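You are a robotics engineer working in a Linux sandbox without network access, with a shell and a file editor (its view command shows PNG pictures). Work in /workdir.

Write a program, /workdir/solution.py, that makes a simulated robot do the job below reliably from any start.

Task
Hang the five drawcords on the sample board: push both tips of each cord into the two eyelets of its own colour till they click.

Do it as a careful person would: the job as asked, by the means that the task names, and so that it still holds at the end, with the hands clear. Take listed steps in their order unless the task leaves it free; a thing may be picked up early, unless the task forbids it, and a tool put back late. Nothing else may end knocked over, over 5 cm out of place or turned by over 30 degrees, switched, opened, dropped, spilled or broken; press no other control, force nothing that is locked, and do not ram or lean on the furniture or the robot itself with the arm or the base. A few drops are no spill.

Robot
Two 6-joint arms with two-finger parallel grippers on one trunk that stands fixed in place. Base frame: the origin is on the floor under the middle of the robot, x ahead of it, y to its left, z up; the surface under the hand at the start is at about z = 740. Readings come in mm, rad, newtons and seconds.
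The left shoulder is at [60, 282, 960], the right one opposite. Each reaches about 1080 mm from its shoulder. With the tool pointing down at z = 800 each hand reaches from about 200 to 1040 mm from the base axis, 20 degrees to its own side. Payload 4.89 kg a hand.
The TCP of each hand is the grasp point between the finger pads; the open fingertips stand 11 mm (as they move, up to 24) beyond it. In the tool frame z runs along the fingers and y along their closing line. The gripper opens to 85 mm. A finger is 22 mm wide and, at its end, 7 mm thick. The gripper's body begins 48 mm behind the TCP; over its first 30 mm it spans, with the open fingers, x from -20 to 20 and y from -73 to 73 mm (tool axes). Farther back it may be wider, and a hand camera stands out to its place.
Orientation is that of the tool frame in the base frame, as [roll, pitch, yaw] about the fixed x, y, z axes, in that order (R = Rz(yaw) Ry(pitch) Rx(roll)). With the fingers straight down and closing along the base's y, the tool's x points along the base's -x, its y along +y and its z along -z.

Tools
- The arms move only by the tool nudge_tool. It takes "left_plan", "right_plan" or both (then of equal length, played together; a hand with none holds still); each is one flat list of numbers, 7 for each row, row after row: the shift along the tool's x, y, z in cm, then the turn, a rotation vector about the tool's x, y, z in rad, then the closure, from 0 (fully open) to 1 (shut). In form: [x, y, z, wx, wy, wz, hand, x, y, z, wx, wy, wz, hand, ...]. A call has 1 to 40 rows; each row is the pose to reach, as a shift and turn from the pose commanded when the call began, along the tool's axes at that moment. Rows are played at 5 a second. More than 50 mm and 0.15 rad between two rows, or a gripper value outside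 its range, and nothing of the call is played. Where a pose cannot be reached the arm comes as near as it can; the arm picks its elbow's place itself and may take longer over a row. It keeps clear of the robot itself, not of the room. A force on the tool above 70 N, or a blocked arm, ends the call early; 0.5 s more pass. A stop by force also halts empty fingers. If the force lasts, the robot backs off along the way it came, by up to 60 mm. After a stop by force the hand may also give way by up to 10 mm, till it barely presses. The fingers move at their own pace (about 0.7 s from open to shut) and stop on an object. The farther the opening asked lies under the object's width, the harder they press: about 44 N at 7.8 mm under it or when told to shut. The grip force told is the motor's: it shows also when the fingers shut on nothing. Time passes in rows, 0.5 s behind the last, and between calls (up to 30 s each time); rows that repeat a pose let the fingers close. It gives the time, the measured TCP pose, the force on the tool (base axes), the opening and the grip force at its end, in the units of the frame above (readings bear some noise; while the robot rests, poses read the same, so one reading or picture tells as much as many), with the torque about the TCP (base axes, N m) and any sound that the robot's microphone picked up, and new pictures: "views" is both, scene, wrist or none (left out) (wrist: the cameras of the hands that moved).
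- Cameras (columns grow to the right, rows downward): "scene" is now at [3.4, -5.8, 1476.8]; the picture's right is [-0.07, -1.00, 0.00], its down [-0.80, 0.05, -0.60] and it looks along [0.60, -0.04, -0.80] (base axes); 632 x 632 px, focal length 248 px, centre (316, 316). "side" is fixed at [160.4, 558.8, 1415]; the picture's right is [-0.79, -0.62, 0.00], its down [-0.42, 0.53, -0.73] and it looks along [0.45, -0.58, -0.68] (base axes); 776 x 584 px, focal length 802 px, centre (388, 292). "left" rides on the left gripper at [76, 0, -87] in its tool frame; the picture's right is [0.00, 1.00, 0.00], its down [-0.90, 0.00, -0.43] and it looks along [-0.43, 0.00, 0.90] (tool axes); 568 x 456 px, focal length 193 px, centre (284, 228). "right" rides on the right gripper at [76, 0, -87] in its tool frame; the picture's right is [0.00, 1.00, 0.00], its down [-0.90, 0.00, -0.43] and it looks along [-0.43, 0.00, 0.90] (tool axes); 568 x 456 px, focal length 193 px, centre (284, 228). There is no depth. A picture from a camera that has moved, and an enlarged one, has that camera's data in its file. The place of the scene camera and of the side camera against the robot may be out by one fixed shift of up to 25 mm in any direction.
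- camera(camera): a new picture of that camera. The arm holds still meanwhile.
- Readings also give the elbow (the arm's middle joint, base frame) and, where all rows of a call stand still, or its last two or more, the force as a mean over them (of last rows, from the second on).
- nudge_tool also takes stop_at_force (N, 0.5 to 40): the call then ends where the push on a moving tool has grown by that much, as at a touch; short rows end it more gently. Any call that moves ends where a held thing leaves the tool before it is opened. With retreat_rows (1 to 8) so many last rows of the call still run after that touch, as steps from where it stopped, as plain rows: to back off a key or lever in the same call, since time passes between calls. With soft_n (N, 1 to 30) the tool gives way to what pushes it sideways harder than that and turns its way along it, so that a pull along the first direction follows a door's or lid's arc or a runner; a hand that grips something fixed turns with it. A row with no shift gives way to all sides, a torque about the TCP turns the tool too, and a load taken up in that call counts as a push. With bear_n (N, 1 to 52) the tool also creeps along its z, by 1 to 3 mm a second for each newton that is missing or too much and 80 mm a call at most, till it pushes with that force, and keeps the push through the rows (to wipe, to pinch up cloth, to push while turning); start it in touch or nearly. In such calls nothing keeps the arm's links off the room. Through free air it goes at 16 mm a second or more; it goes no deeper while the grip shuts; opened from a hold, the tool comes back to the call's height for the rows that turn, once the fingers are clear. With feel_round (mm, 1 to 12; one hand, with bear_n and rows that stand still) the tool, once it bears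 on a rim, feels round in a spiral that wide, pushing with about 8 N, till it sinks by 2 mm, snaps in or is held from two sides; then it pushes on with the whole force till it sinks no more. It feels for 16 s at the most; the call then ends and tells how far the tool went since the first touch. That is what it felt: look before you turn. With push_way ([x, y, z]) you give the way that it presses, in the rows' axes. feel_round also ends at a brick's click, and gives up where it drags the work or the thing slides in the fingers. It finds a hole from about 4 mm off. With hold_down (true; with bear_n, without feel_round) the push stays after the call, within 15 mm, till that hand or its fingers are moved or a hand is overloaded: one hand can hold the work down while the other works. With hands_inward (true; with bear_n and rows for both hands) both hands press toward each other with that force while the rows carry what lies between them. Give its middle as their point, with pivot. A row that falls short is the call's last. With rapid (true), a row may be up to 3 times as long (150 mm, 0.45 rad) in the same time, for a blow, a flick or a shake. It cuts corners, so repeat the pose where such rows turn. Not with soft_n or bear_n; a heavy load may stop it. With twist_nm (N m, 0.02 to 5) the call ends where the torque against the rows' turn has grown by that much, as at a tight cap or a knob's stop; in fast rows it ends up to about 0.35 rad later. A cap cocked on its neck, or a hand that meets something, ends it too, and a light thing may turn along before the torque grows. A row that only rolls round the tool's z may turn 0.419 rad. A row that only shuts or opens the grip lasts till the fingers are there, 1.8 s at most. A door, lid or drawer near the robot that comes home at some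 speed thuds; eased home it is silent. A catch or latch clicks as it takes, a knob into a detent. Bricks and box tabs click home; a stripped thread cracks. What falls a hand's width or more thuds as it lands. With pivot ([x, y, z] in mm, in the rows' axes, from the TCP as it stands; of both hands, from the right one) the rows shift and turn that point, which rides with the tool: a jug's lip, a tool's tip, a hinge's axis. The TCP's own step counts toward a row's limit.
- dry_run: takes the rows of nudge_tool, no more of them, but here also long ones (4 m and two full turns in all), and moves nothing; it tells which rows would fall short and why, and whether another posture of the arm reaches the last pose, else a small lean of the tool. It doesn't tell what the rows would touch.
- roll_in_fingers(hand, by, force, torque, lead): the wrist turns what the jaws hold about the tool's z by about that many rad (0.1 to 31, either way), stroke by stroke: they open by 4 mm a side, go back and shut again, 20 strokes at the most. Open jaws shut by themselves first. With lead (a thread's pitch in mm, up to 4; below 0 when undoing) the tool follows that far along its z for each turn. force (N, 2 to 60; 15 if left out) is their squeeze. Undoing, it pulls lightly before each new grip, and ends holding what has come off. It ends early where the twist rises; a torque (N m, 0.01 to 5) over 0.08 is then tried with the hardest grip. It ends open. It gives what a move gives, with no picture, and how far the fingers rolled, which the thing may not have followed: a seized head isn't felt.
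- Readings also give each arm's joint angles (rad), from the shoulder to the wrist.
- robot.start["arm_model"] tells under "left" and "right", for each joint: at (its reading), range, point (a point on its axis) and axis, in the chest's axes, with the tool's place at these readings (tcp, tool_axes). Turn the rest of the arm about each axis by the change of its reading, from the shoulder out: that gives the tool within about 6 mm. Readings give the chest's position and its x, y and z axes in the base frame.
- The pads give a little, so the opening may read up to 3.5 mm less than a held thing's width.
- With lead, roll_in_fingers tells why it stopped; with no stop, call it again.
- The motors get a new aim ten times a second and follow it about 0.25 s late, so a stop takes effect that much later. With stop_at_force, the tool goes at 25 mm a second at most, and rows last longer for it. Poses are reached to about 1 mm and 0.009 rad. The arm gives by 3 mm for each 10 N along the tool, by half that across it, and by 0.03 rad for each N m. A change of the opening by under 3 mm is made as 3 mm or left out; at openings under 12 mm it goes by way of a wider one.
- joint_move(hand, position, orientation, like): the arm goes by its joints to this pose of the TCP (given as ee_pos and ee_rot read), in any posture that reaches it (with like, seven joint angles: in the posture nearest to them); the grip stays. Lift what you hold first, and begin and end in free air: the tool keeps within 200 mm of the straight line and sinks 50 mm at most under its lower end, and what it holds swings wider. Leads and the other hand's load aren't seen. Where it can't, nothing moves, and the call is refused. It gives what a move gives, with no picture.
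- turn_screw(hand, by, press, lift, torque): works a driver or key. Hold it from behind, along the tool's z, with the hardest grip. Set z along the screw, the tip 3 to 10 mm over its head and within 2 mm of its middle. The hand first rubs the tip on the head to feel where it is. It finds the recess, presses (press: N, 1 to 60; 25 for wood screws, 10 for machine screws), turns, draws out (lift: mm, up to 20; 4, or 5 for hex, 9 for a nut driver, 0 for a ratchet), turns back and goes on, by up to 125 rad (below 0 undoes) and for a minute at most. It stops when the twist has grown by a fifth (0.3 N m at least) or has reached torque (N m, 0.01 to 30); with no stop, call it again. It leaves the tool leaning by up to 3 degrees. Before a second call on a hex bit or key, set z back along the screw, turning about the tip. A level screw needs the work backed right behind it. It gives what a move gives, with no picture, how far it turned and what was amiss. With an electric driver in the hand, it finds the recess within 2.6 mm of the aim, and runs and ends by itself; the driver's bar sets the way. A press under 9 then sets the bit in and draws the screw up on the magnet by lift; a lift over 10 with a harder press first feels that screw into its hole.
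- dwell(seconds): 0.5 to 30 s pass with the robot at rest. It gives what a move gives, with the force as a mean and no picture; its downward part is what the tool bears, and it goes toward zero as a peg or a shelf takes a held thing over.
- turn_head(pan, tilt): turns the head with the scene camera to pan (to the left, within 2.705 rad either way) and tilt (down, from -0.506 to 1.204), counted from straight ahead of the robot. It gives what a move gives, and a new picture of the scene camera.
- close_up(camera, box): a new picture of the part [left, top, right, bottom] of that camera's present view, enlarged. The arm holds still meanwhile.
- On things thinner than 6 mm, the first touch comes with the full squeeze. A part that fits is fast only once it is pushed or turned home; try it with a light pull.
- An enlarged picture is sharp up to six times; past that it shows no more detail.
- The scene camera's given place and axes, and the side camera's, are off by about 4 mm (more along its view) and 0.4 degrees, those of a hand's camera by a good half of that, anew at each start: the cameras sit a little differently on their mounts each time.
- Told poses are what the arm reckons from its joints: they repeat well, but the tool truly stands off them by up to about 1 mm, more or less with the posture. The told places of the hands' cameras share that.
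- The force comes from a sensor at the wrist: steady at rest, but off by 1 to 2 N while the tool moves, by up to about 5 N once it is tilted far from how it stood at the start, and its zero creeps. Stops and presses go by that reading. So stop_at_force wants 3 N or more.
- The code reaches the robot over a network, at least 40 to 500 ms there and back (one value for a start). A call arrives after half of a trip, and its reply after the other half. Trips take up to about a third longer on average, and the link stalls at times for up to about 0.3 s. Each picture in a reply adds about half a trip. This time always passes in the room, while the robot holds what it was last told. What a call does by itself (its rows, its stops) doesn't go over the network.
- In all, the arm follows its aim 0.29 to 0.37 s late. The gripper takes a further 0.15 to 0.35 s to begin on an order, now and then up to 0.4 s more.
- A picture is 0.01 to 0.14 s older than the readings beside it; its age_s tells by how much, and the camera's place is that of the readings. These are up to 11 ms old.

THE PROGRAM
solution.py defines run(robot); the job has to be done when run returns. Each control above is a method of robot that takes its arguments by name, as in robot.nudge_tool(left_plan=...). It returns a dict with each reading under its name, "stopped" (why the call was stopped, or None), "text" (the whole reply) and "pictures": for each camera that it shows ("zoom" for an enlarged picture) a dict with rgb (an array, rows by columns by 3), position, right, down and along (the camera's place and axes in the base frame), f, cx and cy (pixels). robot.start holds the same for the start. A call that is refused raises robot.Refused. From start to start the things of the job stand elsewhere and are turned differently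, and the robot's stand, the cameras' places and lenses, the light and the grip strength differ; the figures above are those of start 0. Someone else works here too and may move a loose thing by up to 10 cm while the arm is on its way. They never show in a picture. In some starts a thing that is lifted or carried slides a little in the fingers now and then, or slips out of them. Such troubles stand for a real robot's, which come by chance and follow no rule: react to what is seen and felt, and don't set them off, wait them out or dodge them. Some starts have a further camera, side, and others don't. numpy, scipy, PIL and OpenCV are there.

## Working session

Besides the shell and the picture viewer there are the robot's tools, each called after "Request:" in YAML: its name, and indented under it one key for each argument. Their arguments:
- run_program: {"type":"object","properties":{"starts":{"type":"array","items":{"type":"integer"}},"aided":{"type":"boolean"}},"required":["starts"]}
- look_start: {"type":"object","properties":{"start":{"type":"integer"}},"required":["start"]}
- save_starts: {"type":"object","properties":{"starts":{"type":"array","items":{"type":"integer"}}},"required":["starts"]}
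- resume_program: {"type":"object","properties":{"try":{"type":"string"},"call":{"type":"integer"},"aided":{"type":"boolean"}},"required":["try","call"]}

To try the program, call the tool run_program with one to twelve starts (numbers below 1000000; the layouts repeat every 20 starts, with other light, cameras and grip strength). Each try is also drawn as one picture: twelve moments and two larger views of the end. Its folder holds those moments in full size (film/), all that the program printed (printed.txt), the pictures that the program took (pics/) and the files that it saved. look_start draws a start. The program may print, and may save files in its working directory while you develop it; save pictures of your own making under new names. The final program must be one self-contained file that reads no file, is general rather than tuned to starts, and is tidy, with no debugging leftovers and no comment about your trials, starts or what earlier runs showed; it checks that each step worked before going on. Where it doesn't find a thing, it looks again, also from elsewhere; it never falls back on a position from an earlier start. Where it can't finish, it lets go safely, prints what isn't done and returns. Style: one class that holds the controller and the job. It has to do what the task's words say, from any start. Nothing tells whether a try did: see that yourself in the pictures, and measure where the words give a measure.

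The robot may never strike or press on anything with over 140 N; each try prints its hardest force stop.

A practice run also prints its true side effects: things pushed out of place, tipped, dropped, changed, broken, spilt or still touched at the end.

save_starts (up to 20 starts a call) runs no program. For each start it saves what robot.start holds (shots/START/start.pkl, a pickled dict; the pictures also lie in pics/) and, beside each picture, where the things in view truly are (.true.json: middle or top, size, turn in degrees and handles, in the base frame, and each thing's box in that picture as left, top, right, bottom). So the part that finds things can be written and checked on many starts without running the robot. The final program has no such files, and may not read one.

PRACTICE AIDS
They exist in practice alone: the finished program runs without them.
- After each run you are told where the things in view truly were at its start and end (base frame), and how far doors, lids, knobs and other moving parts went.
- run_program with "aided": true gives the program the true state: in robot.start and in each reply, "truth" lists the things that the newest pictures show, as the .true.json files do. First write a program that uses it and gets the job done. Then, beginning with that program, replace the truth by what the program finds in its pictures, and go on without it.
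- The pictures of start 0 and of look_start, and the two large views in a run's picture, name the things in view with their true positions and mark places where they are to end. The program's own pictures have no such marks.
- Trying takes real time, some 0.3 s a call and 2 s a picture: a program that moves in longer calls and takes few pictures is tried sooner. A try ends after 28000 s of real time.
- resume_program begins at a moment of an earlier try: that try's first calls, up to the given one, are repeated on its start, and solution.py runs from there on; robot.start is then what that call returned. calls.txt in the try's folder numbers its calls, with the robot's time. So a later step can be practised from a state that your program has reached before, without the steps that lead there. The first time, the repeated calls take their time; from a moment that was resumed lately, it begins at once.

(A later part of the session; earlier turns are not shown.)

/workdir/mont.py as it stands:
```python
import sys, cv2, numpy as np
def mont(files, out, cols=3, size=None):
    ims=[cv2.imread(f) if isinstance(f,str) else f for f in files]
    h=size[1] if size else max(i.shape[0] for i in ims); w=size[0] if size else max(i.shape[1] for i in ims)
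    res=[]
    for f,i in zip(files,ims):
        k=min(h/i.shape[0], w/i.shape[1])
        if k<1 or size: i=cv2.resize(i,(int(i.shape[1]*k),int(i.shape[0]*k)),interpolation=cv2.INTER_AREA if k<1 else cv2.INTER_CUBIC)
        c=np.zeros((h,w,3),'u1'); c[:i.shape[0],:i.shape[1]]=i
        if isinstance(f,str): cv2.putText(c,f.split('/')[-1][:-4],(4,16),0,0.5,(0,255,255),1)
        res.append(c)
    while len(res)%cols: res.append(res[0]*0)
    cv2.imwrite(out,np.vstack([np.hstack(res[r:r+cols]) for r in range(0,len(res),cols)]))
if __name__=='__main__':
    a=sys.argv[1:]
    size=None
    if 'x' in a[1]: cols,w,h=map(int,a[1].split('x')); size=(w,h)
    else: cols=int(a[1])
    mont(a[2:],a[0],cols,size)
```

```bash
cd /workdir; sed -n 400,1010p hanger.py
```

```text
        self.labels = np.full(MAP_SHAPE, UNSEEN, np.uint8)
        self.heights = np.zeros(MAP_SHAPE)
        self.cords = {}  # the cells of each cord that is not hung yet
        self.filled = set()  # the eyelets with a tip in them, as last seen
        self.clicked = set()  # those whose tip was heard to go home
        self.grip_z = TABLE_Z + FINGER_LENGTH  # the TCP's height when the held thing lay on the table
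        self.tilt = 0.0  # how far the held tip points upward when the fingers point straight down
        self.refuge = None  # the spot where a held tip is to be put back if its step fails
        self.misses = []  # the spots where a grasp failed
        self.target = None  # the colour that is being hung
        self.laid = set()  # the colours that were laid aside since a first tip was last taken
        self.balks = 0  # how often in a row a tip has failed to click

    # Motion

    def pose(self, hand):
        position = np.array(self.readings[hand + "_ee_pos"])
        angles = Rotation.from_matrix(self.axes(hand) @ DOWN).as_euler("ZYX")
        middle = heading(hand, position)
        return np.array([*position, middle + (angles[0] - middle + np.pi) % (2 * np.pi) - np.pi, *angles[1:]])

    def axes(self, hand):
        return Rotation.from_euler("xyz", self.readings[hand + "_ee_rot"]).as_matrix()

    def opening(self, hand):
        return self.readings[hand + "_gripper_width"]

    def holds(self, hand):
        return self.closure[hand] == SHUT and self.opening(hand) > 1.5

    def heard(self, sound):
        return any(line.startswith("heard") and sound in line for line in self.readings["text"].splitlines())

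    def play(self, rows, **options):
        """Play up to 40 poses for each hand in one call."""
        plans = {}
        for hand, poses in rows.items():
            position, axes = self.pose(hand)[:3], self.axes(hand)
            plans[hand + "_plan"] = [
                float(value) for pose in poses for value in (
                    *((pose[:3] - position) @ axes / 10.0),
                    *Rotation.from_matrix(axes.T @ tool_axes(pose)).as_rotvec(), self.closure[hand])]
        self.readings = self.robot.nudge_tool(**plans, **options)
        self.snapped |= self.heard("snap")
        if self.heard("pop") and self.target is not None:
            self.clicked -= set(self.eyelets_of(self.target))

    def rows_through(self, hand, path, step):
        rows = [self.pose(hand)]
        for pose in path:
            change = pose - rows[-1]
            count = int(max(np.linalg.norm(change[:3]) / step, np.linalg.norm(change[3:]) / 0.12)) + 1
            rows += list(np.linspace(rows[-1], pose, count + 1)[1:])
        return rows[1:]

    def move(self, paths, step=40.0):
        """Take the hands together through their lists of poses, at most step mm a row."""
        rows = {hand: self.rows_through(hand, path, step) for hand, path in paths.items() if path}
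        length = max(map(len, rows.values()), default=0)
        rows = {hand: poses + poses[-1:] * (length - len(poses)) for hand, poses in rows.items()}
        for first in range(0, length, 40):
            part = {hand: poses[first:first + 40] for hand, poses in rows.items()}
            self.play(part)
            if self.readings["stopped"]:
                raise RuntimeError(f"a move was stopped: {self.readings['stopped']}")
            if any(np.linalg.norm(self.pose(hand)[:3] - poses[-1][:3]) > 12.0 for hand, poses in part.items()):
                raise RuntimeError("a hand fell short of where it was sent")

    def feel(self, hand, pose, force, step=3.0):
        """Go slowly toward a pose; true if a touch ended the move."""
        self.play({hand: self.rows_through(hand, [pose], step)[:40]}, stop_at_force=force)
        return bool(self.readings["stopped"])

    def set_fingers(self, hand, closure):
        self.closure[hand] = closure
        self.play({hand: [self.pose(hand)]})

    def rise(self, hand, z):
        """The way straight up to a height."""
        pose = self.pose(hand)
        levels = np.linspace(pose[2], z, max(int(np.ceil((z - pose[2] - 3.0) / 80.0)), 0) + 1)[1:]
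        return [upright(hand, pose, level, pose[3]) for level in levels]

    def rest(self, hand):
        """The way to where a hand waits while the other works."""
        return self.rise(hand, HOVER_Z) + [np.array([470.0, 330.0 * SIDES[hand], SURVEY_Z, 0.0, 0.0, 0.0])]

    # Seeing

    def lens_of(self, hand, picture):
        """A hand camera's full view in the tool frame."""
        axes = self.axes(hand)
        return SimpleNamespace(
            position=(np.array(picture["position"]) - self.readings[hand + "_ee_pos"]) @ axes,
            axes=axes.T @ np.column_stack([picture[name] for name in ("right", "down", "along")]),
            f=picture["f"], centre=np.array([picture["cx"], picture["cy"]]), size=picture["rgb"].shape[1::-1])

    def look(self, hand, points, with_fingers=False):
        """A hand camera's view, enlarged to take in the given points."""
        lens, axes = self.lens[hand], self.axes(hand)
        pixels = project(lens, (points.reshape(-1, 3) - self.pose(hand)[:3]) @ axes)
        bottom = lens.size[1] if with_fingers else lens.centre[1] + CLEAR_OF_FINGERS * lens.f
        pixels = pixels.clip(0, (lens.size[0], bottom))
        box = [int(value) for value in (*pixels.min(axis=0), *pixels.max(axis=0))]
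        picture = self.robot.close_up(camera=hand, box=box)["pictures"]["zoom"]
        view = SimpleNamespace(
            rgb=picture["rgb"], tints=tints_of(picture["rgb"]), position=picture["position"] + axes @ self.mount[hand],
            axes=np.column_stack([picture[name] for name in ("right", "down", "along")]),
            f=picture["f"], centre=np.array([picture["cx"], picture["cy"]]) - 0.5)
        view.tints[max(int(view.centre[1] + CLEAR_OF_FINGERS * view.f), 0):] = np.nan
        return view

    def calibrate(self, hand):
        """Find where the hand's camera truly sits, from the open fingers."""
        for _ in range(4):
            tcp, axes = self.pose(hand)[:3], self.axes(hand)
            view = self.look(hand, tcp + lattice([FINGER_SIDE], [-56, 56], [-18, 22]) @ axes.T, with_fingers=True)
            error = mount_error(view, tcp, axes, self.opening(hand))
            if error is not None:
                self.mount[hand] = error
                return
            self.move({hand: [self.pose(hand) - (30.0, 0, 0, 0, 0, 0)]})

    def locate_board(self):
        """Find the board from high up, then measure it by its eyelets from near by."""
        for hand, x, y in (("right", 500, -20), ("left", 500, 60), ("right", 440, -120), ("left", 600, 0)):
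            self.move({other: self.rest(other) for other in SIDES})
            self.move({hand: [np.array([x, y, 1060.0, 0.0, -0.45, 0.0])]})
            found = find_panels(self.look(hand, lattice([520, 950], [-380, 380], [TABLE_Z, TABLE_Z + BOARD_HEIGHT])))
            if found is None:
                continue
            rough, self.order = found
            self.move({hand: [np.array([*placed(rough, (-140.0, 0.0, 170.0)), rough[2], -0.65, 0.0])]})
            view = self.look(hand, placed(rough, lattice([0.0], [-230, 230], [0.0, BOARD_HEIGHT])))
            self.board = fit_eyelets(view, rough)
            if self.board is not None:
                return True
        return False

    def map_area(self, hand, along, across):
        """Look at a rectangle given in the board's frame and enter it in the table map."""
        view = self.look(hand, placed(self.board, lattice(along, across, [0.0, EYELET_HEIGHT])))
        self.enter(view, outline(placed(self.board, lattice(along, across))))
        return view

    def enter(self, view, area):
        labels = table_labels(view, self.board)
        fresh = (labels != UNSEEN) & (area | (self.labels == UNSEEN))
        self.labels[fresh] = labels[fresh]

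    def stand_over(self, along, lean):
        self.move({hand: self.rise(hand, HOVER_Z) + [
            np.array([*placed(self.board, (along, 170.0 * side)), SURVEY_Z, self.board[2], -lean, 0.0])]
            for hand, side in SIDES.items()})

    def survey(self):
        """Map the table before the board, and behind it too if a cord is missing, and see which eyelets are filled."""
        self.labels[:] = UNSEEN
        self.filled = set()
        self.stand_over(-140.0, -0.25)
        views = [self.map_area(hand, (-510, -230), (0, 380 * side)) for hand, side in SIDES.items()]
        if self.edge is None:
            self.edge = max(table_edge(view, self.board) for view in views)
        self.stand_over(-140.0, 0.1)
        for hand, side in SIDES.items():
            view = self.map_area(hand, (-230, 50), (0, 380 * side))
            self.filled |= {k for k in range(len(EYELETS)) if EYELETS[k, 1] * side > 0 and self.shows_tip(view, k)}
        self.clicked &= self.filled
        self.read_map()
        if any(colour not in self.cords or not find_tips(self.cords[colour]) for colour in self.pending()):
            self.stand_over(-20.0, 0.35)
            for hand, side in SIDES.items():
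                self.map_area(hand, (20, 320), (0, 340 * side))
            self.read_map()

    def shows_tip(self, view, eyelet):
        barrel = lattice(np.arange(-20.0, -9.0), np.arange(-3.0, 4.0), [0.0])[:, :, 0]
        labels = classify(rectify(view, view.tints, placed(self.board, EYELETS[eyelet] + barrel)))
        return (labels == self.order[eyelet // 2]).mean() > (0.6 if eyelet in self.clicked else 0.8)

    def read_map(self):
        """Work out from the table map where the loose cords lie and how high things stand."""
        self.labels[self.strip((-900, self.edge), (-900, 900))] = UNSEEN
        taken = (self.labels != BARE) & (self.labels != UNSEEN)
        bulky = grown(opened(~opened(~taken, 1), 13), 7)
        self.heights = np.where(opened(taken, 1), LOW, 0.0)
        self.heights[bulky] = BULKY
        wide = opened(bulky | (self.labels == UNSEEN), 35)
        self.heights[bulky & wide & self.strip((BOARD_DEPTH + 40, 900), (-900, 900))] = TALL
        for eyelet in self.filled:
            self.heights[self.strip((-70, 0), EYELETS[eyelet, 1] + (-TIP_RADIUS, TIP_RADIUS))] = BULKY
        self.heights[self.strip((0, BOARD_DEPTH), (-BOARD_LENGTH / 2, BOARD_LENGTH / 2))] = BOARD_HEIGHT
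        cords = {colour: find_cord((self.labels == colour) & ~bulky) for colour in self.pending()}
        self.cords = {colour: cord for colour, cord in cords.items() if cord is not None}

    # Planning

    def strip(self, along, across):
        """A table map of a rectangle given in the board's frame."""
        return outline(placed(self.board, lattice(along, across)))

    def eyelets_of(self, colour):
        """The colour's left and right eyelet."""
        return 2 * self.order.index(colour), 2 * self.order.index(colour) + 1

    def pending(self):
        return [colour for colour in self.order if not self.clicked.issuperset(self.eyelets_of(colour))]

    def lane(self, colour):
        """A table map of where the colour's cord will hang."""
        middle = EYELETS[list(self.eyelets_of(colour)), 1].mean()
        return self.strip((-LOOP_LENGTH, 0), (middle - LOOP_WIDTH / 2, middle + LOOP_WIDTH / 2))

    def room(self, colour):
        """A table map of what hanging the colour takes: its lane, and the place where its free tip comes down."""
        along, across = EYELETS[self.eyelets_of(colour)[0], :2] + FREE_TIP
        return self.lane(colour) | self.strip((along - 50, along + 50), (across - 45, across + 50))

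    def hands_for(self, colour):
        """The hands that reach the colour's eyelets, the nearer one first."""
        eyelets = placed(self.board, EYELETS[list(self.eyelets_of(colour))])
        hands = sorted(SIDES, key=lambda hand: -SIDES[hand] * eyelets[:, 1].mean())
        return [hand for hand in hands if reaches(hand, eyelets).all()] or hands[:1]

    def grasps(self, colour, hand, by_tip):
        """The spots where the hand can take a cord by a tip, or else by its bare length, best first."""
        cord = self.cords.get(colour)
        if cord is None:
            return []
        if by_tip:
            spots = [np.append(placed(tip, (-HOLD_BACK - 2.0, 0.0)), tip[2]) for tip in find_tips(cord)]
        else:
            spots = [spot + (0, 0, flip) for spot in pinch_spots(cord)
                     for flip in ((0, np.pi) if np.cos(spot[2]) > 0 else (np.pi, 0))]
        spots = [np.append(spot[:2], wrist_yaw(hand, spot)) for spot in spots
                 if reaches(hand, spot) and self.misses_at(spot) < 2]
        return [spot for spot in spots if hand_fits(
            self.heights_beside(colour) if by_tip and is_folded(cord, spot) else self.heights,
            spot, 2 * TIP_RADIUS if by_tip else 8.0)]

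    def misses_at(self, spot):
        return sum(np.linalg.norm(spot[:2] - miss[:2]) < 10.0 for miss in self.misses)

    def heights_beside(self, colour):
        """How high things stand, but for this cord."""
        return np.where(grown(self.cords[colour], 8) & (self.heights == LOW), 0.0, self.heights)

    def tip_grasps(self, colour):
        """Each (hand, spot) that takes one of the cord's tips and can bring it to its eyelet."""
        return [(hand, spot) for hand in self.hands_for(colour) for spot in self.grasps(colour, hand, True)]

    def lies_under(self, colour):
        """The cords that seem to lie across this one: it shows in pieces and they touch it."""
        cord = self.cords[colour]
        _, pieces = cv2.connectedComponents(cord.astype(np.uint8))
        if (np.bincount(pieces[cord]) > 100).sum() < 2:
            return set()
        near = grown(cord, 2)
        return {other for other, cells in self.cords.items() if other != colour and (cells & near).sum() > 10}

    def in_the_way(self, colour):
        """The loose cords that lie in a colour's room or across its cord, the uppermost first."""
        room = self.room(colour)
        others = {other for other, cells in self.cords.items() if other != colour and (cells & room).sum() > 40}
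        return sorted(others | self.lies_under(colour), key=lambda other: len(self.lies_under(other)))

    def bends_right(self, colour, spot):
        """Whether the cord lies to the right of this tip, as it does for the tip that belongs on the left."""
        middle = np.argwhere(self.cords[colour]).mean(axis=0) + MAP_ORIGIN
        return (middle - spot[:2]) @ turn(spot[2])[:2, 1] < 0.0

    def parking_spot(self, colour, hand):
        """The cost and the best place to lay a cord aside: the spot of its middle, with the yaw toward its tips."""
        pending = self.pending()
        cost = 6.0 * grown((self.heights > 0) & ~grown(self.cords[colour], 3), 10)
        cost += 100.0 * (grown((self.heights > LOW) | (self.labels == UNSEEN), 25) | self.strip((-70, 900), (-900, 900)))
        for other in self.order:
            if other not in pending:
< truncated lines 279-304 >
...a = outline(window)
            self.enter(self.look(hand, window), area)
            self.read_map()
            self.cords[colour] = np.where(area, self.labels == colour, self.cords.get(colour, False))
            spots = [seen for seen in self.grasps(colour, hand, by_tip) if sample(area, seen)
                     and np.linalg.norm(seen[:2] - spot[:2]) < 50.0 and abs(seen[2] - spot[2]) < 1.2]
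            if not spots:
                break
            for seen in spots:
                if np.linalg.norm(seen[:2] - spot[:2]) < 12.0 and abs(seen[2] - spot[2]) < 0.3:
                    return seen
            spot = spots[0]
            self.move({hand: [upright(hand, spot, HOVER_Z, spot[2])]})
        raise RuntimeError(f"the {COLOURS[colour]} cord can't be taken where it was seen")

    def sight(self, hand, colour, spot):
        """Look at a tip from above and from the sides; gives the spot to take it, its height there and its tilt."""
        walls = np.where(self.heights > BOARD_HEIGHT, self.heights, 0.0)
        views = []
        for aside in (-160.0, 0.0, 160.0):
            stand = np.append(placed(spot, (0.0, aside)), spot[2])
            stand[1] = SIDES[hand] * np.clip(SIDES[hand] * stand[1], -190.0, 360.0)
            if not aside or hand_fits(walls, stand, 0.0):
                levels = (HOVER_Z,) if views else (HOVER_Z + 100.0, HOVER_Z)
                self.move({partner(hand): self.rest(partner(hand)),
                           hand: [upright(hand, stand, z, spot[2]) for z in levels]})
                views.append(self.look(hand, placed(spot, lattice([-55, 55], [-55, 55], [0, 40]))))
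        tip = fit_tip(views, colour, spot) if len(views) > 1 else None
        if tip is None or not -1.2 < tip[4] < 0.72:
            raise RuntimeError(f"the {COLOURS[colour]} cord's tip can't be taken as it lies")
        spot = np.append(tip[:2], wrist_yaw(hand, tip[[0, 1, 3]]))
        self.move({hand: [upright(hand, spot, HOVER_Z, spot[2])]})
        return spot, tip[2] - TABLE_Z, tip[4]

    def pick(self, hand, colour, spot, by_tip):
        """Take a cord at about this spot, by a tip's barrel or else by its bare length.

        A tip that may not lie flat is first measured in space, and the hand leans to take it squarely.
        """
        self.closure[hand] = AJAR
        doubtful = by_tip and (self.balks or self.misses_at(spot) or is_folded(self.cords[colour], spot))
        self.misses.append(spot)
        spot, height, tilt = (self.sight(hand, colour, spot) if doubtful
                              else (self.aim(hand, colour, spot, by_tip), TIP_RADIUS, 0.0))
        pitch = np.clip(np.clip(tilt, -0.08, 0.08) - tilt, -0.55, 0.7)
        if doubtful and not hand_fits(self.heights_beside(colour), spot, 2 * TIP_RADIUS, pitch):
            raise RuntimeError(f"the hand has no room at the {COLOURS[colour]} cord's tip")
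        grip = np.array([*placed(spot, (0.0, 0.0, height)), spot[2], pitch, 0.0])
        fingers = np.append(tool_axes(grip)[:, 2], (0.0, 0.0, 0.0))
        touch = FINGER_LENGTH - (height - FINGER_SIDE * abs(np.sin(pitch))) / np.cos(pitch)

        def standoff():
            return (grip - self.pose(hand)) @ fingers

        self.move({hand: [grip - (touch + lift) * fingers for lift in (70.0, 20.0)]})
        if (not self.feel(hand, grip - (touch - 6.0) * fingers, 4.0)
                or standoff() > max(touch + 2.5, FINGER_LENGTH - 3.5)):
            raise RuntimeError("the fingers did not come down on the table")
        level = standoff() + 1.0
        self.grip_z, self.tilt = TABLE_Z + TIP_RADIUS + level, tilt + pitch
        self.move({hand: [grip - level * fingers]})
        self.set_fingers(hand, SHUT)
        if not (10.0 < self.opening(hand) < 13.5 if by_tip else 1.5 < self.opening(hand) < 6.0):
            self.set_fingers(hand, AJAR)
            raise RuntimeError(f"the fingers missed the {COLOURS[colour]} cord")
        self.misses.pop()

    def lay(self, hand, end, trail, drop):
        """Lift the held cord clear, then bring it down this far on a slant to a pose, so that it trails out behind."""
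        top = upright(hand, end[:2] + placed((0, 0, trail), (SLANT * drop, 0.0)), end[2] + drop, end[3])
        self.move({hand: self.rise(hand, CARRY_Z) + [upright(hand, top, CARRY_Z, top[3]), top]}, step=30.0)
        self.check_hold(hand)
        self.move({hand: [end]}, step=25.0)
        self.check_hold(hand)

    def check_hold(self, hand):
        if not self.holds(hand):
            raise RuntimeError("the cord slipped out of the fingers")

    def let_go(self, hand):
        self.set_fingers(hand, AJAR)
        self.move({hand: self.rise(hand, HOVER_Z)})

    def put_down(self, hand):
        """Set what the hand holds on the table, clear of the board and the hung cords, and let go."""
        pose, spot = self.pose(hand), self.refuge
        if spot is None:
            along, across = (pose[:2] - self.board[:2]) @ turn(self.board[2])[:2, :2]
            spot = np.append(placed(self.board, (min(along, -LOOP_LENGTH - 20.0), across)), pose[3])
        if pose[2] > self.grip_z + 10.0:
            high = max(pose[2], self.grip_z + 70.0)
            back = placed(self.board, (-max(PIN_LENGTH + 10.0 - self.gap(hand), 0.0), 0.0)) - self.board[:2]
            self.move({hand: [upright(hand, pose[:2] + back, z, pose[3]) for z in (pose[2], high)]
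                       + [upright(hand, spot, z, spot[2]) for z in (high, self.grip_z + 25.0)]}, step=20.0)
            self.feel(hand, upright(hand, spot, self.grip_z, spot[2]), 4.0)
        self.let_go(hand)

    def at_eyelet(self, hand, eyelet, gap, above=0.0):
        """The pose that holds a tip in line with an eyelet, with this gap between its barrel and the board."""
        place = placed(self.board, EYELETS[eyelet] - (HOLD_BACK + gap, 0, 0))
        return upright(hand, place, self.grip_z + EYELET_HEIGHT - TIP_RADIUS + above, self.board[2])

    def gap(self, hand):
        """How far the held barrel is from the board."""
        return (self.board[:2] - self.pose(hand)[:2]) @ turn(self.board[2])[:2, 0] - HOLD_BACK

    def plug(self, hand, eyelet):
        """Push the held tip straight into an eyelet till it clicks.

        A pin that misses is felt into the hole. One that then sticks lies aslant in the fingers, the way that
        it missed, and the hand leans to make up for that.
        """
        hole, ahead = placed(self.board, EYELETS[eyelet]), turn(self.board[2])[:, 0]
        grip = np.array([0.0, 0.0, self.grip_z - TABLE_Z - TIP_RADIUS])
        pin = grip - (HOLD_BACK + PIN_LENGTH) * np.array([np.cos(self.tilt), 0.0, np.sin(self.tilt)])  # in tool axes
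        lean, spreads, expected = self.tilt, [4.0, 9.0], pin[2]

        def sunk(depth):
            pose = np.array([0.0, 0.0, 0.0, self.board[2], lean, 0.0])
            pose[:3] = hole + depth * ahead - tool_axes(pose) @ pin
            return pose

        def offset():
            return self.pose(hand)[:3] + self.axes(hand) @ pin - hole

        self.snapped = False
        self.balks += 1
        while -0.65 < lean < 0.2:
            self.move({hand: [sunk(-5.0)]}, step=8.0)
            self.feel(hand, sunk(3 * PIN_LENGTH), 22.0)
            if not self.snapped and offset() @ ahead > PIN_LENGTH / 2:
                self.feel(hand, sunk(3 * PIN_LENGTH), 40.0)
            if self.snapped:
                self.clicked.add(eyelet)
                self.balks = 0
                return
            self.check_hold(hand)
            depth = offset() @ ahead
            self.move({hand: [self.pose(hand) - np.append((depth + 5.0) * ahead, (0.0, 0.0, 0.0))]}, step=8.0)
            if abs(pin[2] - expected) > 1.5:
                lean -= 0.13 * np.sign(pin[2] - expected)
            elif spreads:
                self.play({hand: [self.pose(hand)] * 3}, bear_n=8.0, feel_round=spreads.pop(0), push_way=[-1.0, 0.0, 0.0])
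                if offset() @ ahead > depth + 1.0:
                    pin -= (offset() - offset() @ ahead * ahead) @ self.axes(hand)
            else:
                break
        raise RuntimeError("the tip did not click into its eyelet")

    def unfold(self, hand, eyelet):
        """Sweep a cord that is folded back behind its plugged tip into line with it, and draw it lightly taut."""
        self.set_fingers(hand, WIDE)
        self.move({hand: [self.at_eyelet(hand, eyelet, *place) for place in ((1.0, -12.0), (55.0, -39.0), (85.0, -39.0))]},
                  step=4.0)
        self.set_fingers(hand, SHUT)
        if self.holds(hand):
            self.move({hand: [self.at_eyelet(hand, eyelet, 85.0, -11.0)]}, step=8.0)
            self.feel(hand, self.at_eyelet(hand, eyelet, 112.0, -11.0), 3.0, step=0.7)

    def hang_first(self, hand, colour, spot):
        """Plug one tip, with the rest of the cord laid out before the board."""
        folded = is_folded(self.cords[colour], spot)
        side = 1 if folded or self.bends_right(colour, spot) else -1
        eyelet = self.eyelets_of(colour)[0 if side > 0 else 1]
        self.laid.clear()
        self.pick(hand, colour, spot, True)
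        self.lay(hand, self.at_eyelet(hand, eyelet, PIN_LENGTH + 12.0), self.board[2] + np.pi + 0.2 * side, 200.0)
        self.plug(hand, eyelet)
        if folded:
            self.unfold(hand, eyelet)
        self.let_go(hand)

    def hang_second(self, hand, colour, spot, eyelet):
        """Bring the free tip of a half-hung cord round to the other eyelet and plug it."""
        folded = is_folded(self.cords[colour], spot)
        self.pick(hand, colour, spot, True)
        start, end = self.pose(hand), self.at_eyelet(hand, eyelet, PIN_LENGTH + 20.0, above=25.0)
        self.refuge = start[[0, 1, 3]]
        lifted = start + 0.1 * (end - start) + (0.0, 0.0, 50.0, 0.0, 0.0, 0.0)
        self.move({hand: [lifted, end, self.at_eyelet(hand, eyelet, PIN_LENGTH + 12.0)]}, step=25.0)
        self.check_hold(hand)
        self.plug(hand, eyelet)
        if folded:
            self.unfold(hand, eyelet)
        self.let_go(hand)

    def unplug(self, hand, eyelet):
        """Draw a tip out of its eyelet and put it on the table."""
        self.closure[hand] = AJAR
        self.grip_z = TABLE_Z + FINGER_LENGTH + 1.0
        self.move({partner(hand): self.rest(partner(hand)),
                   hand: [self.at_eyelet(hand, eyelet, 1.0, above) for above in (150.0, 35.0)]})
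        if self.feel(hand, self.at_eyelet(hand, eyelet, 1.0), 5.0):
            raise RuntimeError("the fingers met something beside the eyelet")
        self.set_fingers(hand, SHUT)
        self.check_hold(hand)
        self.clicked.discard(eyelet)
        self.move({hand: [self.at_eyelet(hand, eyelet, PIN_LENGTH + 10.0)]}, step=4.0)
        self.put_down(hand)

    def lay_aside(self, colour):
        """Pinch a cord near its middle and lay it where it hinders least; false if no hand can take it."""
        options = [(*self.parking_spot(colour, hand), hand, spots[0])
                   for hand in SIDES if (spots := self.grasps(colour, hand, False))]
        if not options:
            return False
        _, goal, hand, spot = min(options, key=lambda option: option[0] - 0.002 * SIDES[option[2]] * option[3][1])
        self.pick(hand, colour, spot, False)
        pinch = self.pose(hand)[[0, 1, 3]]
        yaw = wrist_yaw(hand, goal + (0, 0, np.pi / 2 if self.bends_right(colour, pinch) else -np.pi / 2))
        self.lay(hand, upright(hand, goal, self.grip_z + 15.0, yaw), goal[2], 170.0)
        self.feel(hand, upright(hand, goal, self.grip_z + 1.0, yaw), 4.0)
        self.let_go(hand)
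        self.laid.add(colour)
        self.balks = 0
        return True

    # The job

    def finish_cord(self, colour):
        """Go on with a cord that has a tip in an eyelet; one that can't be finished as it lies is drawn out again."""
        left, right = self.eyelets_of(colour)
        hands = self.hands_for(colour)
        loose = [eyelet for eyelet in (left, right) if eyelet in self.filled - self.clicked]
        if loose:
            return self.unplug(hands[0], loose[0])
        done, free = (left, right) if left in self.clicked else (right, left)
        grasps = self.tip_grasps(colour)
        if not grasps or self.balks > 1:
            return self.unplug(hands[0], done)
        return self.hang_second(grasps[0][0], colour, grasps[0][1], free)

    def begin_cord(self, colour):
        """Make room for a cord, or make its left tip easy to take, or else plug that tip; false if nothing can be done."""
        if any(self.lay_aside(other) for other in self.in_the_way(colour) if other not in self.laid):
            return True
        grasps = self.tip_grasps(colour)
        best = ([grasp for grasp in grasps if is_folded(self.cords[colour], grasp[1])]
                or [grasp for grasp in grasps if self.bends_right(colour, grasp[1])])
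        grasps = best or grasps
        handy = self.balks < 2 and (best or grasps and colour in self.laid)
        if not handy and self.lay_aside(colour):
            return True
        if grasps:
            self.hang_first(grasps[0][0], colour, grasps[0][1])
        return bool(grasps)

    def step(self):
        """Do the next thing. Cords are hung from left to right, so that free tips land clear of those that hang."""
        self.refuge = None
        for self.target in self.pending():
            if self.filled & set(self.eyelets_of(self.target)):
                self.finish_cord(self.target)
                return
        for self.target in self.pending():
            if self.target in self.cords and self.begin_cord(self.target):
                return
        self.misses.clear()
        raise RuntimeError("no cord that is left can be taken")

    def free_hands(self):
        """After a setback, leave nothing held and both hands above the work."""
        for hand in SIDES:
            for action in (self.put_down if self.holds(hand) else self.let_go, self.let_go):
                try:
                    action(hand)
                    break
                except (RuntimeError, self.robot.Refused) as trouble:
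                    print(f"While freeing the {hand} hand: {trouble}")

    def run(self):
        self.move({hand: self.rest(hand) for hand in SIDES})
        for hand in SIDES:
            self.calibrate(hand)
        if not self.locate_board():
            print("Not done: the sample board was not found, so no cord is hung.")
            return
        for _ in range(MAX_STEPS):
            try:
                self.survey()
                if not self.pending():
                    print("All five cords are hung.")
                    return
                self.step()
            except (RuntimeError, self.robot.Refused) as trouble:
                print(f"Setback: {trouble}")
                self.free_hands()
        print("Not done: not hung by both tips:", ", ".join(COLOURS[colour] for colour in self.pending()))


def run(robot):
    CordHanger(robot).run()
```

```bash
cd /workdir; sed -n 672,708p hanger.py; cat dev.py; cat build.sh brief.sh cordpics.py off.py
```

```text
        """The cost and the best place to lay a cord aside: the spot of its middle, with the yaw toward its tips."""
        pending = self.pending()
        cost = 6.0 * grown((self.heights > 0) & ~grown(self.cords[colour], 3), 10)
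        cost += 100.0 * (grown((self.heights > LOW) | (self.labels == UNSEEN), 25) | self.strip((-70, 900), (-900, 900)))
        for other in self.order:
            if other not in pending:
                cost += 30.0 * grown(self.lane(other), 15)
            elif pending.index(other) < pending.index(colour):
                cost += (40.0 if other == self.target else 3.0) * grown(self.room(other), 10)
        places = placed(self.board, patch((-460, -80), (-340, 340), 15.0))
        places = places[reaches(hand, places)]
        shape = np.vstack([patch((-10, 50), (-60, 60), 10.0), patch((60, 170), (-95, 95), 10.0)])
        options = []
        for yaw in self.board[2] + np.radians(np.arange(0, 360, 30)):
            left_tips = places + placed((0, 0, yaw), (130, 70))
            total = (sample(cost, places[:, None] + placed((0, 0, yaw), shape)).mean(axis=1)
                     + 0.3 * sample(cost, places[:, None] + placed((0, 0, yaw), shape + (50, 0))).mean(axis=1)
                     + 5.0 * ~np.any([reaches(owner, left_tips) for owner in self.hands_for(colour)], axis=0)
                     + 50.0 * ~reaches(hand, places + placed((0, 0, yaw), (SLANT * 170, 0)))
                     + 0.1 * (1.0 - np.cos(yaw - self.board[2])))
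            options.append((total.min(), np.append(places[total.argmin()], yaw)))
        return min(options, key=lambda option: option[0])

    # Handling

    def aim(self, hand, colour, spot, by_tip):
        """Hover over a spot and look from near by, till the hand stands over a place where it can take the cord."""
        self.move({partner(hand): self.rest(partner(hand)),
                   hand: [upright(hand, spot, z, spot[2]) for z in (HOVER_Z + 100.0, HOVER_Z)]})
        for _ in range(3):
            window = placed(spot, lattice([-90, 40], [-75, 75], [0.0]))
            area = outline(window)
            self.enter(self.look(hand, window), area)
            self.read_map()
            self.cords[colour] = np.where(area, self.labels == colour, self.cords.get(colour, False))
            spots = [seen for seen in self.grasps(colour, hand, by_tip) if sample(area, seen)
                     and np.linalg.norm(seen[:2] - spot[:2]) < 50.0 and abs(seen[2] - spot[2]) < 1.2]


# ---- development hooks
import sys, time, pickle, traceback
np.set_printoptions(precision=2, suppress=True, linewidth=200)
PAL=np.array([[0,0,255],[0,220,255],[255,80,0],[255,255,255],[0,0,0],[60,90,130],[0,200,0],[128,0,128]],'u1')
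LOG=None
def log(*a): print(*a,file=LOG,flush=True)
def draw(s,marks=()):
    im=PAL[s.labels].copy(); im[s.heights>LOW]=(im[s.heights>LOW]*0.5+(0,100,0)).astype('u1')
    for c,m in s.cords.items():
        im[grown(m,3)&~grown(m,2)]=(PAL[c]*0.5+60).astype('u1')
    for sp,col in marks:
        a=(sp[:2]-MAP_ORIGIN)[::-1]; b=(placed(sp,(35.0,0))-MAP_ORIGIN)[::-1]
        cv2.circle(im,tuple(a.astype(int)),9,col,1); cv2.line(im,tuple(a.astype(int)),tuple(b.astype(int)),col,2)
    return np.ascontiguousarray(im[::-1,::-1][60:,130:-130])
class Dev(CordHanger):
    n=0; calls=0; ns=0; limit=1e9
    def play(s,rows,**o):
        super().play(rows,**o); r=s.readings; s.calls+=1
        extra=[l for l in r['text'].split('\n') if not l.startswith(('left','right','clock','chest','head'))]
        for h in rows:
            log('   ',s.calls,r['clock'],h[0],len(rows[h]),s.pose(h),'err',(s.pose(h)-rows[h][-1])[:3],'F',r[h+'_contact_force'],'w',r[h+'_gripper_width'],o or '',(r['stopped'] or '')[14:70],[e[:70] for e in extra if e and not e.startswith('stopped')] or '')
    def look(s,hand,points,**k):
        s.calls+=1; v=super().look(hand,points,**k); s.views.append({k:x for k,x in vars(v).items() if k!='tints'}); return v
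    views=[]
    def survey(s):
        s.ns+=1
        if s.ns>s.limit: raise SystemError('limit')
        s.views=[]; t=time.process_time(); super().survey()
        log('SURVEY',s.ns,'call',s.calls,'t',s.readings['clock'],'cpu %.1f'%(time.process_time()-t),'filled',sorted(s.filled),'clicked',len(s.clicked),'edge',s.edge,{COLOURS[c]:int(m.sum()) for c,m in s.cords.items()})
        s.marks=[(t,(255,0,255)) for c,m in s.cords.items() for t in find_tips(m)]
        cv2.imwrite('map%02d.png'%s.ns,draw(s,s.marks))
        pickle.dump(dict(views=s.views,board=s.board,order=s.order,filled=s.filled,clicked=s.clicked,labels=cv2.imencode('.png',s.labels)[1],target=s.target),open('survey%02d.pkl'%s.ns,'wb'))
    def pick(s,hand,colour,spot,by_tip):
        log('  PICK',hand,COLOURS[colour],spot,'tip' if by_tip else 'pinch','target',COLOURS[s.target])
        s.marks.append((spot,(0,255,0))); cv2.imwrite('map%02d.png'%s.ns,draw(s,s.marks))
        try: super().pick(hand,colour,spot,by_tip)
        except RuntimeError:
            cv2.imwrite('miss%02d.png'%s.ns,draw(s,s.marks)); raise
    def sight(s,hand,colour,spot):
        k=len(s.views)
        try: r=super().sight(hand,colour,spot)
        finally: pickle.dump([dict(colour=colour,spot=spot,views=s.views[k:])],open('tip%02d.pkl'%s.ns,'wb'))
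        log('  SIGHT yaw %d h %.1f tilt %d'%(np.degrees(r[0][2]),r[1],np.degrees(r[2]))); return r
    def lay(s,hand,end,trail,*a):
        log('  LAY',end,round(trail,2)); super().lay(hand,end,trail,*a)
    def plug(s,hand,eyelet):
        t=s.readings['clock']
        try: super().plug(hand,eyelet)
        finally: log('  PLUG',hand,eyelet,eyelet in s.clicked,'t %.1f'%(s.readings['clock']-t),'seat',s.pose(hand)-s.at_eyelet(hand,eyelet,0.0))
    def snap(s,hand,pt,tag,r=120):
        s.n+=1; s.calls+=1; v=CordHanger.look(s,hand,pt+lattice([-r,r],[-r,r],[-30,40])); cv2.imwrite('r%02d_%s.png'%(s.n,tag),v.rgb[:,:,::-1])
    def unfold(s,hand,eyelet):
        log('  UNFOLD',hand,eyelet); super().unfold(hand,eyelet); log('  held' if eyelet in s.clicked else '  POPPED')
    def finish_cord(s,colour):
        k=min(s.filled&set(s.eyelets_of(colour)))
        for t in find_tips(s.cords[colour]) if colour in s.cords else []:
            log('  FREE',COLOURS[colour],k,(t[:2]-placed(s.board,EYELETS[k])[:2]).round(),round(np.degrees(t[2])))
        return super().finish_cord(colour)
    def unplug(s,hand,eyelet):
        log('  UNPLUG',hand,eyelet); super().unplug(hand,eyelet)
    def free_hands(s):
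        log('  SETBACK',sys.exc_info()[1]); super().free_hands()
    def locate_board(s):
        ok=super().locate_board(); log('BOARD',s.board,s.order,s.mount); return ok
def run(robot):
    global LOG
    LOG=open('log.txt','w'); d=Dev(robot); d.limit=LIMIT
    try: d.run()
    except SystemError: print('limit')
    except Exception: traceback.print_exc(file=LOG); LOG.flush(); raise
    print('surveys',d.ns,'clock',d.readings['clock'])
#!/bin/sh
# usage: build.sh [survey limit] [extra file]
cd /workdir; (cat hanger.py dev.py; echo "LIMIT=${1:-40}"; [ -n "$2" ] && cat $2) > solution.py; python3 -m py_compile solution.py
#!/bin/sh
# usage: brief.sh run_dir [first map] : one line per step
cd /workdir; python3 - "$@" <<'P'
import sys,re,glob
from mont import mont
d=sys.argv[1]; first=int(sys.argv[2]) if len(sys.argv)>2 else 1; last=int(sys.argv[3]) if len(sys.argv)>3 else 999
out={}; n=0
for l in open(d+'/log.txt'):
    w=l.split()
    if not w or w[0].isdigit() or w[0] in('LAY','BOARD'): continue
    if w[0]=='SURVEY': n=int(w[1]); out[n]='%d c%s'%(n,w[3]); continue
    l=re.sub(r'\s+',' ',l.strip()); l=re.sub(r' target \w+','',l); l=re.sub(r' seat.*','',l); l=re.sub(r'(\d)\.\d* ',r'\1 ',l)
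    out[n]=out.get(n,'')+' | '+l[:60]
for k,v in out.items():
    if first<=k<=last: print(v)
mont(sorted(glob.glob(d+'/map*.png'))[first-1:last][:21],'view/a.png',7,(274,290))
P
import sys
from off import *
d,col=sys.argv[1],int(sys.argv[2]); ims=[]
for n in map(int,sys.argv[3].split(',')) if ',' in sys.argv[3] else range(int(sys.argv[3]),int(sys.argv[4])+1):
    D=load(d+'/survey%02d.pkl'%n)
    m=H.find_cord(D['labels']==col)
    if m is None: continue
    c=np.argwhere(m).mean(0)+H.MAP_ORIGIN
    pts=H.lattice(c[0]+np.arange(140,-140,-0.9),c[1]+np.arange(140,-140,-0.9),[746.])[:,:,0]
    L=[]
    for v in D['views']:
        im=H.rectify(v,v.rgb.astype('f4'),pts); lab=H.classify(H.rectify(v,v.tints,pts)); im[lab==H.UNSEEN]=np.nan
        L.append(((lab==col).sum()+0.01*np.isfinite(im[...,0]).sum(),im))
    L.sort(key=lambda t:-t[0]); im=L[0][1]
    for _,o in L[1:]: im=np.where(np.isfinite(im),im,o*0.8)
    im=np.nan_to_num(im).astype('u1')[:,:,::-1].copy(); cv2.putText(im,str(n),(5,20),0,0.7,(0,255,255),2); ims.append(im)
mont(ims,'view/b.png',5)
import pickle,glob,importlib,numpy as np,cv2
from types import SimpleNamespace
import hanger as H
from mont import mont
np.set_printoptions(precision=2,suppress=True,linewidth=200)
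PAL=np.array([[0,0,255],[0,220,255],[255,80,0],[255,255,255],[0,0,0],[60,90,130],[0,200,0],[128,0,128]],'u1')
def load(f):
    D=pickle.load(open(f,'rb')); vs=[]
    for d in D['views']:
        v=SimpleNamespace(**d); v.tints=H.tints_of(v.rgb); v.tints[max(int(v.centre[1]+H.CLEAR_OF_FINGERS*v.f),0):]=np.nan; vs.append(v)
    D['views']=vs; D['labels']=cv2.imdecode(D['labels'],0); return D
def hanger(D,edge=-490):
    s=H.CordHanger.__new__(H.CordHanger)
    s.board,s.order,s.filled,s.clicked,s.labels,s.edge,s.misses=D['board'],D['order'],set(D['filled']),set(D['clicked']),D['labels'].copy(),edge,[]
    s.target=D['target']; s.laid=set(); s.balks=0
    s.read_map(); return s
def crop(s,c,r=120,k=3):
    im=PAL[s.labels].copy(); im[s.heights>H.LOW]=(im[s.heights>H.LOW]*0.5+(0,100,0)).astype('u1')
    i=(np.array(c[:2])-H.MAP_ORIGIN).astype(int)
    return cv2.resize(im[max(i[0]-r,0):i[0]+r,i[1]-r:i[1]+r][::-1,::-1],None,fx=k,fy=k,interpolation=cv2.INTER_NEAREST)
def tipdata(fs):
    out=[]
    for f in fs:
        for T in pickle.load(open(f,'rb')):
            vs=[]
            for d in T['views']:
                v=SimpleNamespace(**d); v.tints=H.tints_of(v.rgb); v.tints[max(int(v.centre[1]+H.CLEAR_OF_FINGERS*v.f),0):]=np.nan; vs.append(v)
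            T['views']=vs; out.append(T)
    return out
def around(v,p,r=42,n=220,img=None):
    c=H.project(v,p); k=v.f*r/((p-v.position)@v.axes[:,2])
    g=H.lattice(np.linspace(-k,k,n),np.linspace(-k,k,n))[...,::-1]+c
    return cv2.remap(v.rgb[:,:,::-1] if img is None else img,g[...,0].astype('f4'),g[...,1].astype('f4'),cv2.INTER_LINEAR), (lambda q:(H.project(v,q)-c+k)/(2*k)*(n-1))
```

```bash
cd /workdir; for s in 11 15 31 35; do echo == $s; ./brief.sh runs/023_start$s | cut -c1-220; done
```

```text
== 11
1 c17 | PICK left yellow [507 161 -1.4] pinch
2 c37 | PICK left red [566 118 1.05] pinch
3 c57 | PICK left red [402 216 -0.01] tip | PLUG left 0 True t 3.5
4 c78 | FREE red 0 [-162 -164.] -91 | PICK left red [580 23 -1.58] tip | PLUG left 1 True t 5.5
5 c99 | PICK left white [587 1 0.7] pinch
6 c119 | PICK left yellow [407 27 0.16] tip | PLUG left 2 True t 3.4
7 c140 | FREE yellow 2 [-133 -134.] -78 | PICK left yellow [605 -27 -1.37] tip | PLUG left 3 True t 5.5
8 c161 | PICK right black [ 456 -145 1.22] pinch
9 c181 | PICK right blue [832 -32 0.85] tip | SIGHT yaw 47 h 5 tilt -1 | PLUG right 4 True t 3.7 | UNFOLD right 4 | held
10 c207 | FREE blue 4 [-93 45.] 48 | FREE blue 4 [-94 11.] -89 | UNPLUG right 4
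11 c221 | PICK right blue [539 55 1.37] tip | PLUG right 4 False t 59.6 | SETBACK the tip did not click into its eyelet
12 c254 | PICK right blue [499 -71 -2.55] tip | SETBACK the blue cord's tip can't be taken as it lies
13 c268 | PICK right blue [498 -71 -2.55] tip | SETBACK the blue cord's tip can't be taken as it lies
14 c282 | PICK right blue [471 1 0.52] pinch
15 c299 | PICK right blue [ 502 -322 -1.46] tip | PLUG right 4 True t 3.6
16 c317 | FREE blue 4 [-138 -55.] 176 | UNPLUG right 4
17 c331 | PICK right blue [586 -37 2.77] tip | SIGHT yaw 166 h 6 tilt 21 | PLUG right 4 True t 3.8 | UNFOLD right 4 | held
18 c358 | FREE blue 4 [-15 -63.] -40 | UNPLUG right 4
19 c372 | PICK right blue [520 48 0.79] tip | PLUG right 4 True t 25.0
20 c400 | FREE blue 4 [-39 -91.] -100 | UNPLUG right 4
21 c414 | PICK right blue [559 -17 -0.87] pinch
22 c432 | PICK right blue [ 470 -329 1.48] tip | PLUG right 5 True t 28.8
23 c460 | FREE blue 5 [-61 108.] 68 | UNPLUG right 5
24 c474 | PICK right blue [573 55 0.35] tip | SIGHT yaw 9 h 6 tilt -1 | SETBACK the fingers did not come down on the table
25 c492 | PICK left blue [570 26 -2.27] pinch
26 c510 | PICK right blue [ 475 -171 -2.07] tip | SIGHT yaw -127 h 6 tilt -1 | SETBACK the fingers did not come down on the table
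== 15
1 c17 | PICK left yellow [446 141 -1.05] pinch
2 c37 | PICK left red [561 86 0.16] tip | PLUG left 0 True t 4.0
3 c58 | FREE red 0 [ -85 -120.] -64 | PICK left red [598 67 -1.12] tip | PLUG left 1 True t 4.0
4 c78 | PICK right blue [445 -95 1.4] pinch
5 c98 | PICK left yellow [358 241 0.74] tip | PLUG left 2 True t 3.7
6 c119 | FREE yellow 2 [-120 -138.] -76 | PICK left yellow [565 -29 -1.32] tip | PLUG left 3 True t 4.2
7 c139 | PICK right blue [340 -64 0.37] tip | PLUG right 4 True t 4.0
8 c160 | FREE blue 4 [-145 -132.] -85 | PICK right blue [ 542 -102 -1.49] tip | PLUG right 5 True t 4.0
9 c180 | PICK right black [ 489 -179 0.87] pinch
10 c200 | PICK right white [ 910 -123 -0.] pinch
11 c217 | PICK right white [277 7 0.64] tip | SIGHT yaw 34 h 7 tilt -2 | PLUG right 6 True t 6.2 | UNFOLD right 6 | held
12 c244 | FREE white 6 [-161 63.] 161 | UNPLUG right 6
13 c258 | PICK right white [509 -6 -2.32] tip | SIGHT yaw 62 h 9 tilt -13 | PLUG right 6 True t 4.0 | UNFOLD right 6 | held
14 c284 | FREE white 6 [-105 70.] 31 | UNPLUG right 6
15 c298 | PICK left white [477 39 0.17] pinch
16 c315 | PICK left white [311 140 -0.01] tip | PLUG left 6 True t 4.1
17 c333 | FREE white 6 [ -8 -118.] -48 | UNPLUG right 6
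18 c347 | PICK right white [505 -58 0.04] tip | PLUG right 6 True t 4.1
19 c365 | FREE white 6 [ -8 -131.] -54 | UNPLUG right 6
20 c379 | PICK right white [503 -62 -0 ] tip | PLUG right 6 True t 4.0
21 c397 | FREE white 6 [ -8 -131.] -55 | UNPLUG right 6
22 c411 | PICK right white [503 -63 -0.01] tip | PLUG right 6 True t 4.0
23 c429 | FREE white 6 [ -8 -128.] -53 | UNPLUG right 6
24 c443 | PICK right white [503 -62 -0.03] tip | PLUG right 6 True t 4.0
25 c461 | FREE white 6 [ -8 -132.] -55 | UNPLUG right 6
26 c475 | PICK right white [503 -62 -0.02] tip | PLUG right 6 True t 4.0
== 31
1 c17 | PICK left yellow [508 163 -1.4] pinch
2 c37 | PICK left red [565 116 1.22] pinch
3 c57 | PICK left red [417 49 0.02] tip | PLUG left 0 True t 4.4
4 c78 | FREE red 0 [-154 -158.] -100 | PICK left red [590 29 -1.75] tip | PLUG left 1 True t 6.7
5 c99 | PICK right white [591 4 0.52] pinch
6 c119 | PICK left yellow [419 233 0.76] tip | PLUG left 2 True t 4.3
7 c140 | FREE yellow 2 [ -93 -127.] -66 | PICK left yellow [641 -20 -1.15] tip | PLUG left 3 True t 4.2
8 c160 | PICK right black [ 458 -147 1.4] pinch
9 c180 | PICK right blue [834 -32 0.87] tip | SIGHT yaw 48 h 4 tilt 0 | PLUG right 4 True t 4.6 | UNFOLD right 4 | held
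10 c206 | FREE blue 4 [-93 11.] -93 | FREE blue 4 [-94 47.] 51 | UNPLUG right 4
11 c220 | PICK left blue [528 51 0.87] pinch
12 c237 | PICK right white [ 325 -211 1.05] pinch
13 c254 | PICK right blue [ 485 -181 -1.85] tip | PLUG right 4 True t 4.4
14 c272 | FREE blue 4 [ -7 -27.] 0 | FREE blue 4 [-129 -46.] 162 | UNPLUG right 4
15 c286 | PICK right blue [527 50 1.54] tip | PLUG right 4 False t 52.4 | SETBACK the tip did not click into its eyelet
16 c316 | PICK right blue [555 16 -0.19] tip | SIGHT yaw -9 h 6 tilt 8 | PLUG right 4 True t 4.5
17 c339 | FREE blue 4 [-12 -19.] -94 | FREE blue 4 [-119 4.] -156 | UNPLUG right 4
18 c353 | PICK left blue [520 65 0.17] pinch | SETBACK the fingers did not come down on the table
19 c368 | PICK right blue [562 22 -0.19] tip | PLUG right 4 False t 51.4 | SETBACK the tip did not click into its eyelet
20 c398 | PICK left blue [509 58 0.7] pinch
21 c415 | PICK right blue [508 -43 1.21] tip | PLUG right 5 False t 52.4 | SETBACK the tip did not click into its eyelet
22 c445 | PICK left blue [497 17 1.22] pinch
23 c462 | PICK right blue [ 288 -149 1.57] pinch
24 c481 | PICK right blue [502 -54 1.05] tip | PLUG right 5 False t 52.5 | SETBACK the tip did not click into its eyelet
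25 c511 | PICK left black [296 60 1.57] pinch
26 c528 | PICK right blue [487 0 0.35] pinch
== 35
1 c17 | PICK left yellow [448 140 -0.87] pinch
2 c37 | PICK left red [562 86 0 ] tip | PLUG left 0 True t 3.8
3 c58 | FREE red 0 [ -61 -111.] -50 | PICK left red [618 72 -0.88] tip | PLUG left 1 True t 3.9
4 c78 | PICK right blue [447 -97 1.4] pinch
5 c98 | PICK left yellow [338 225 0.82] tip | PLUG left 2 True t 3.7
6 c119 | FREE yellow 2 [-164 -135.] -95 | PICK left yellow [528 -28 -1.67] tip | PLUG left 3 True t 3.8
7 c139 | PICK right blue [346 -59 0.39] tip | PLUG right 4 True t 3.9
8 c160 | FREE blue 4 [-132 -137.] -80 | PICK right blue [ 556 -109 -1 ] tip | PLUG right 5 True t 3.8
9 c180 | PICK right black [ 488 -189 1.22] pinch
10 c200 | PICK right white [ 913 -124 0.] pinch
11 c217 | PICK right white [279 4 0.63] tip | SIGHT yaw 35 h 6 tilt -2 | PLUG right 6 True t 5.8 | UNFOLD right 6 | held
12 c244 | FREE white 6 [-129 42.] -27 | FREE white 6 [-159 66.] 136 | UNPLUG right 6
13 c258 | PICK right white [507 -13 -2.25] tip | SIGHT yaw 64 h 8 tilt -14 | PLUG right 6 True t 5.9 | UNFOLD right 6 | held
14 c287 | FREE white 6 [ -47 -110.] -19 | PICK right white [ 628 -173 -0.33] tip | PLUG right 7 True t 5.7
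15 c305 | PICK right black [351 -64 0 ] tip | PLUG right 8 True t 3.7
16 c323 | FREE black 8 [-167 -149.] -93 | PICK right black [ 525 -281 -1.62] tip | PLUG right 9 True t 3.7
17 c340
```

```bash
cd /workdir; ./build.sh 34
```

```text
(no output)
```

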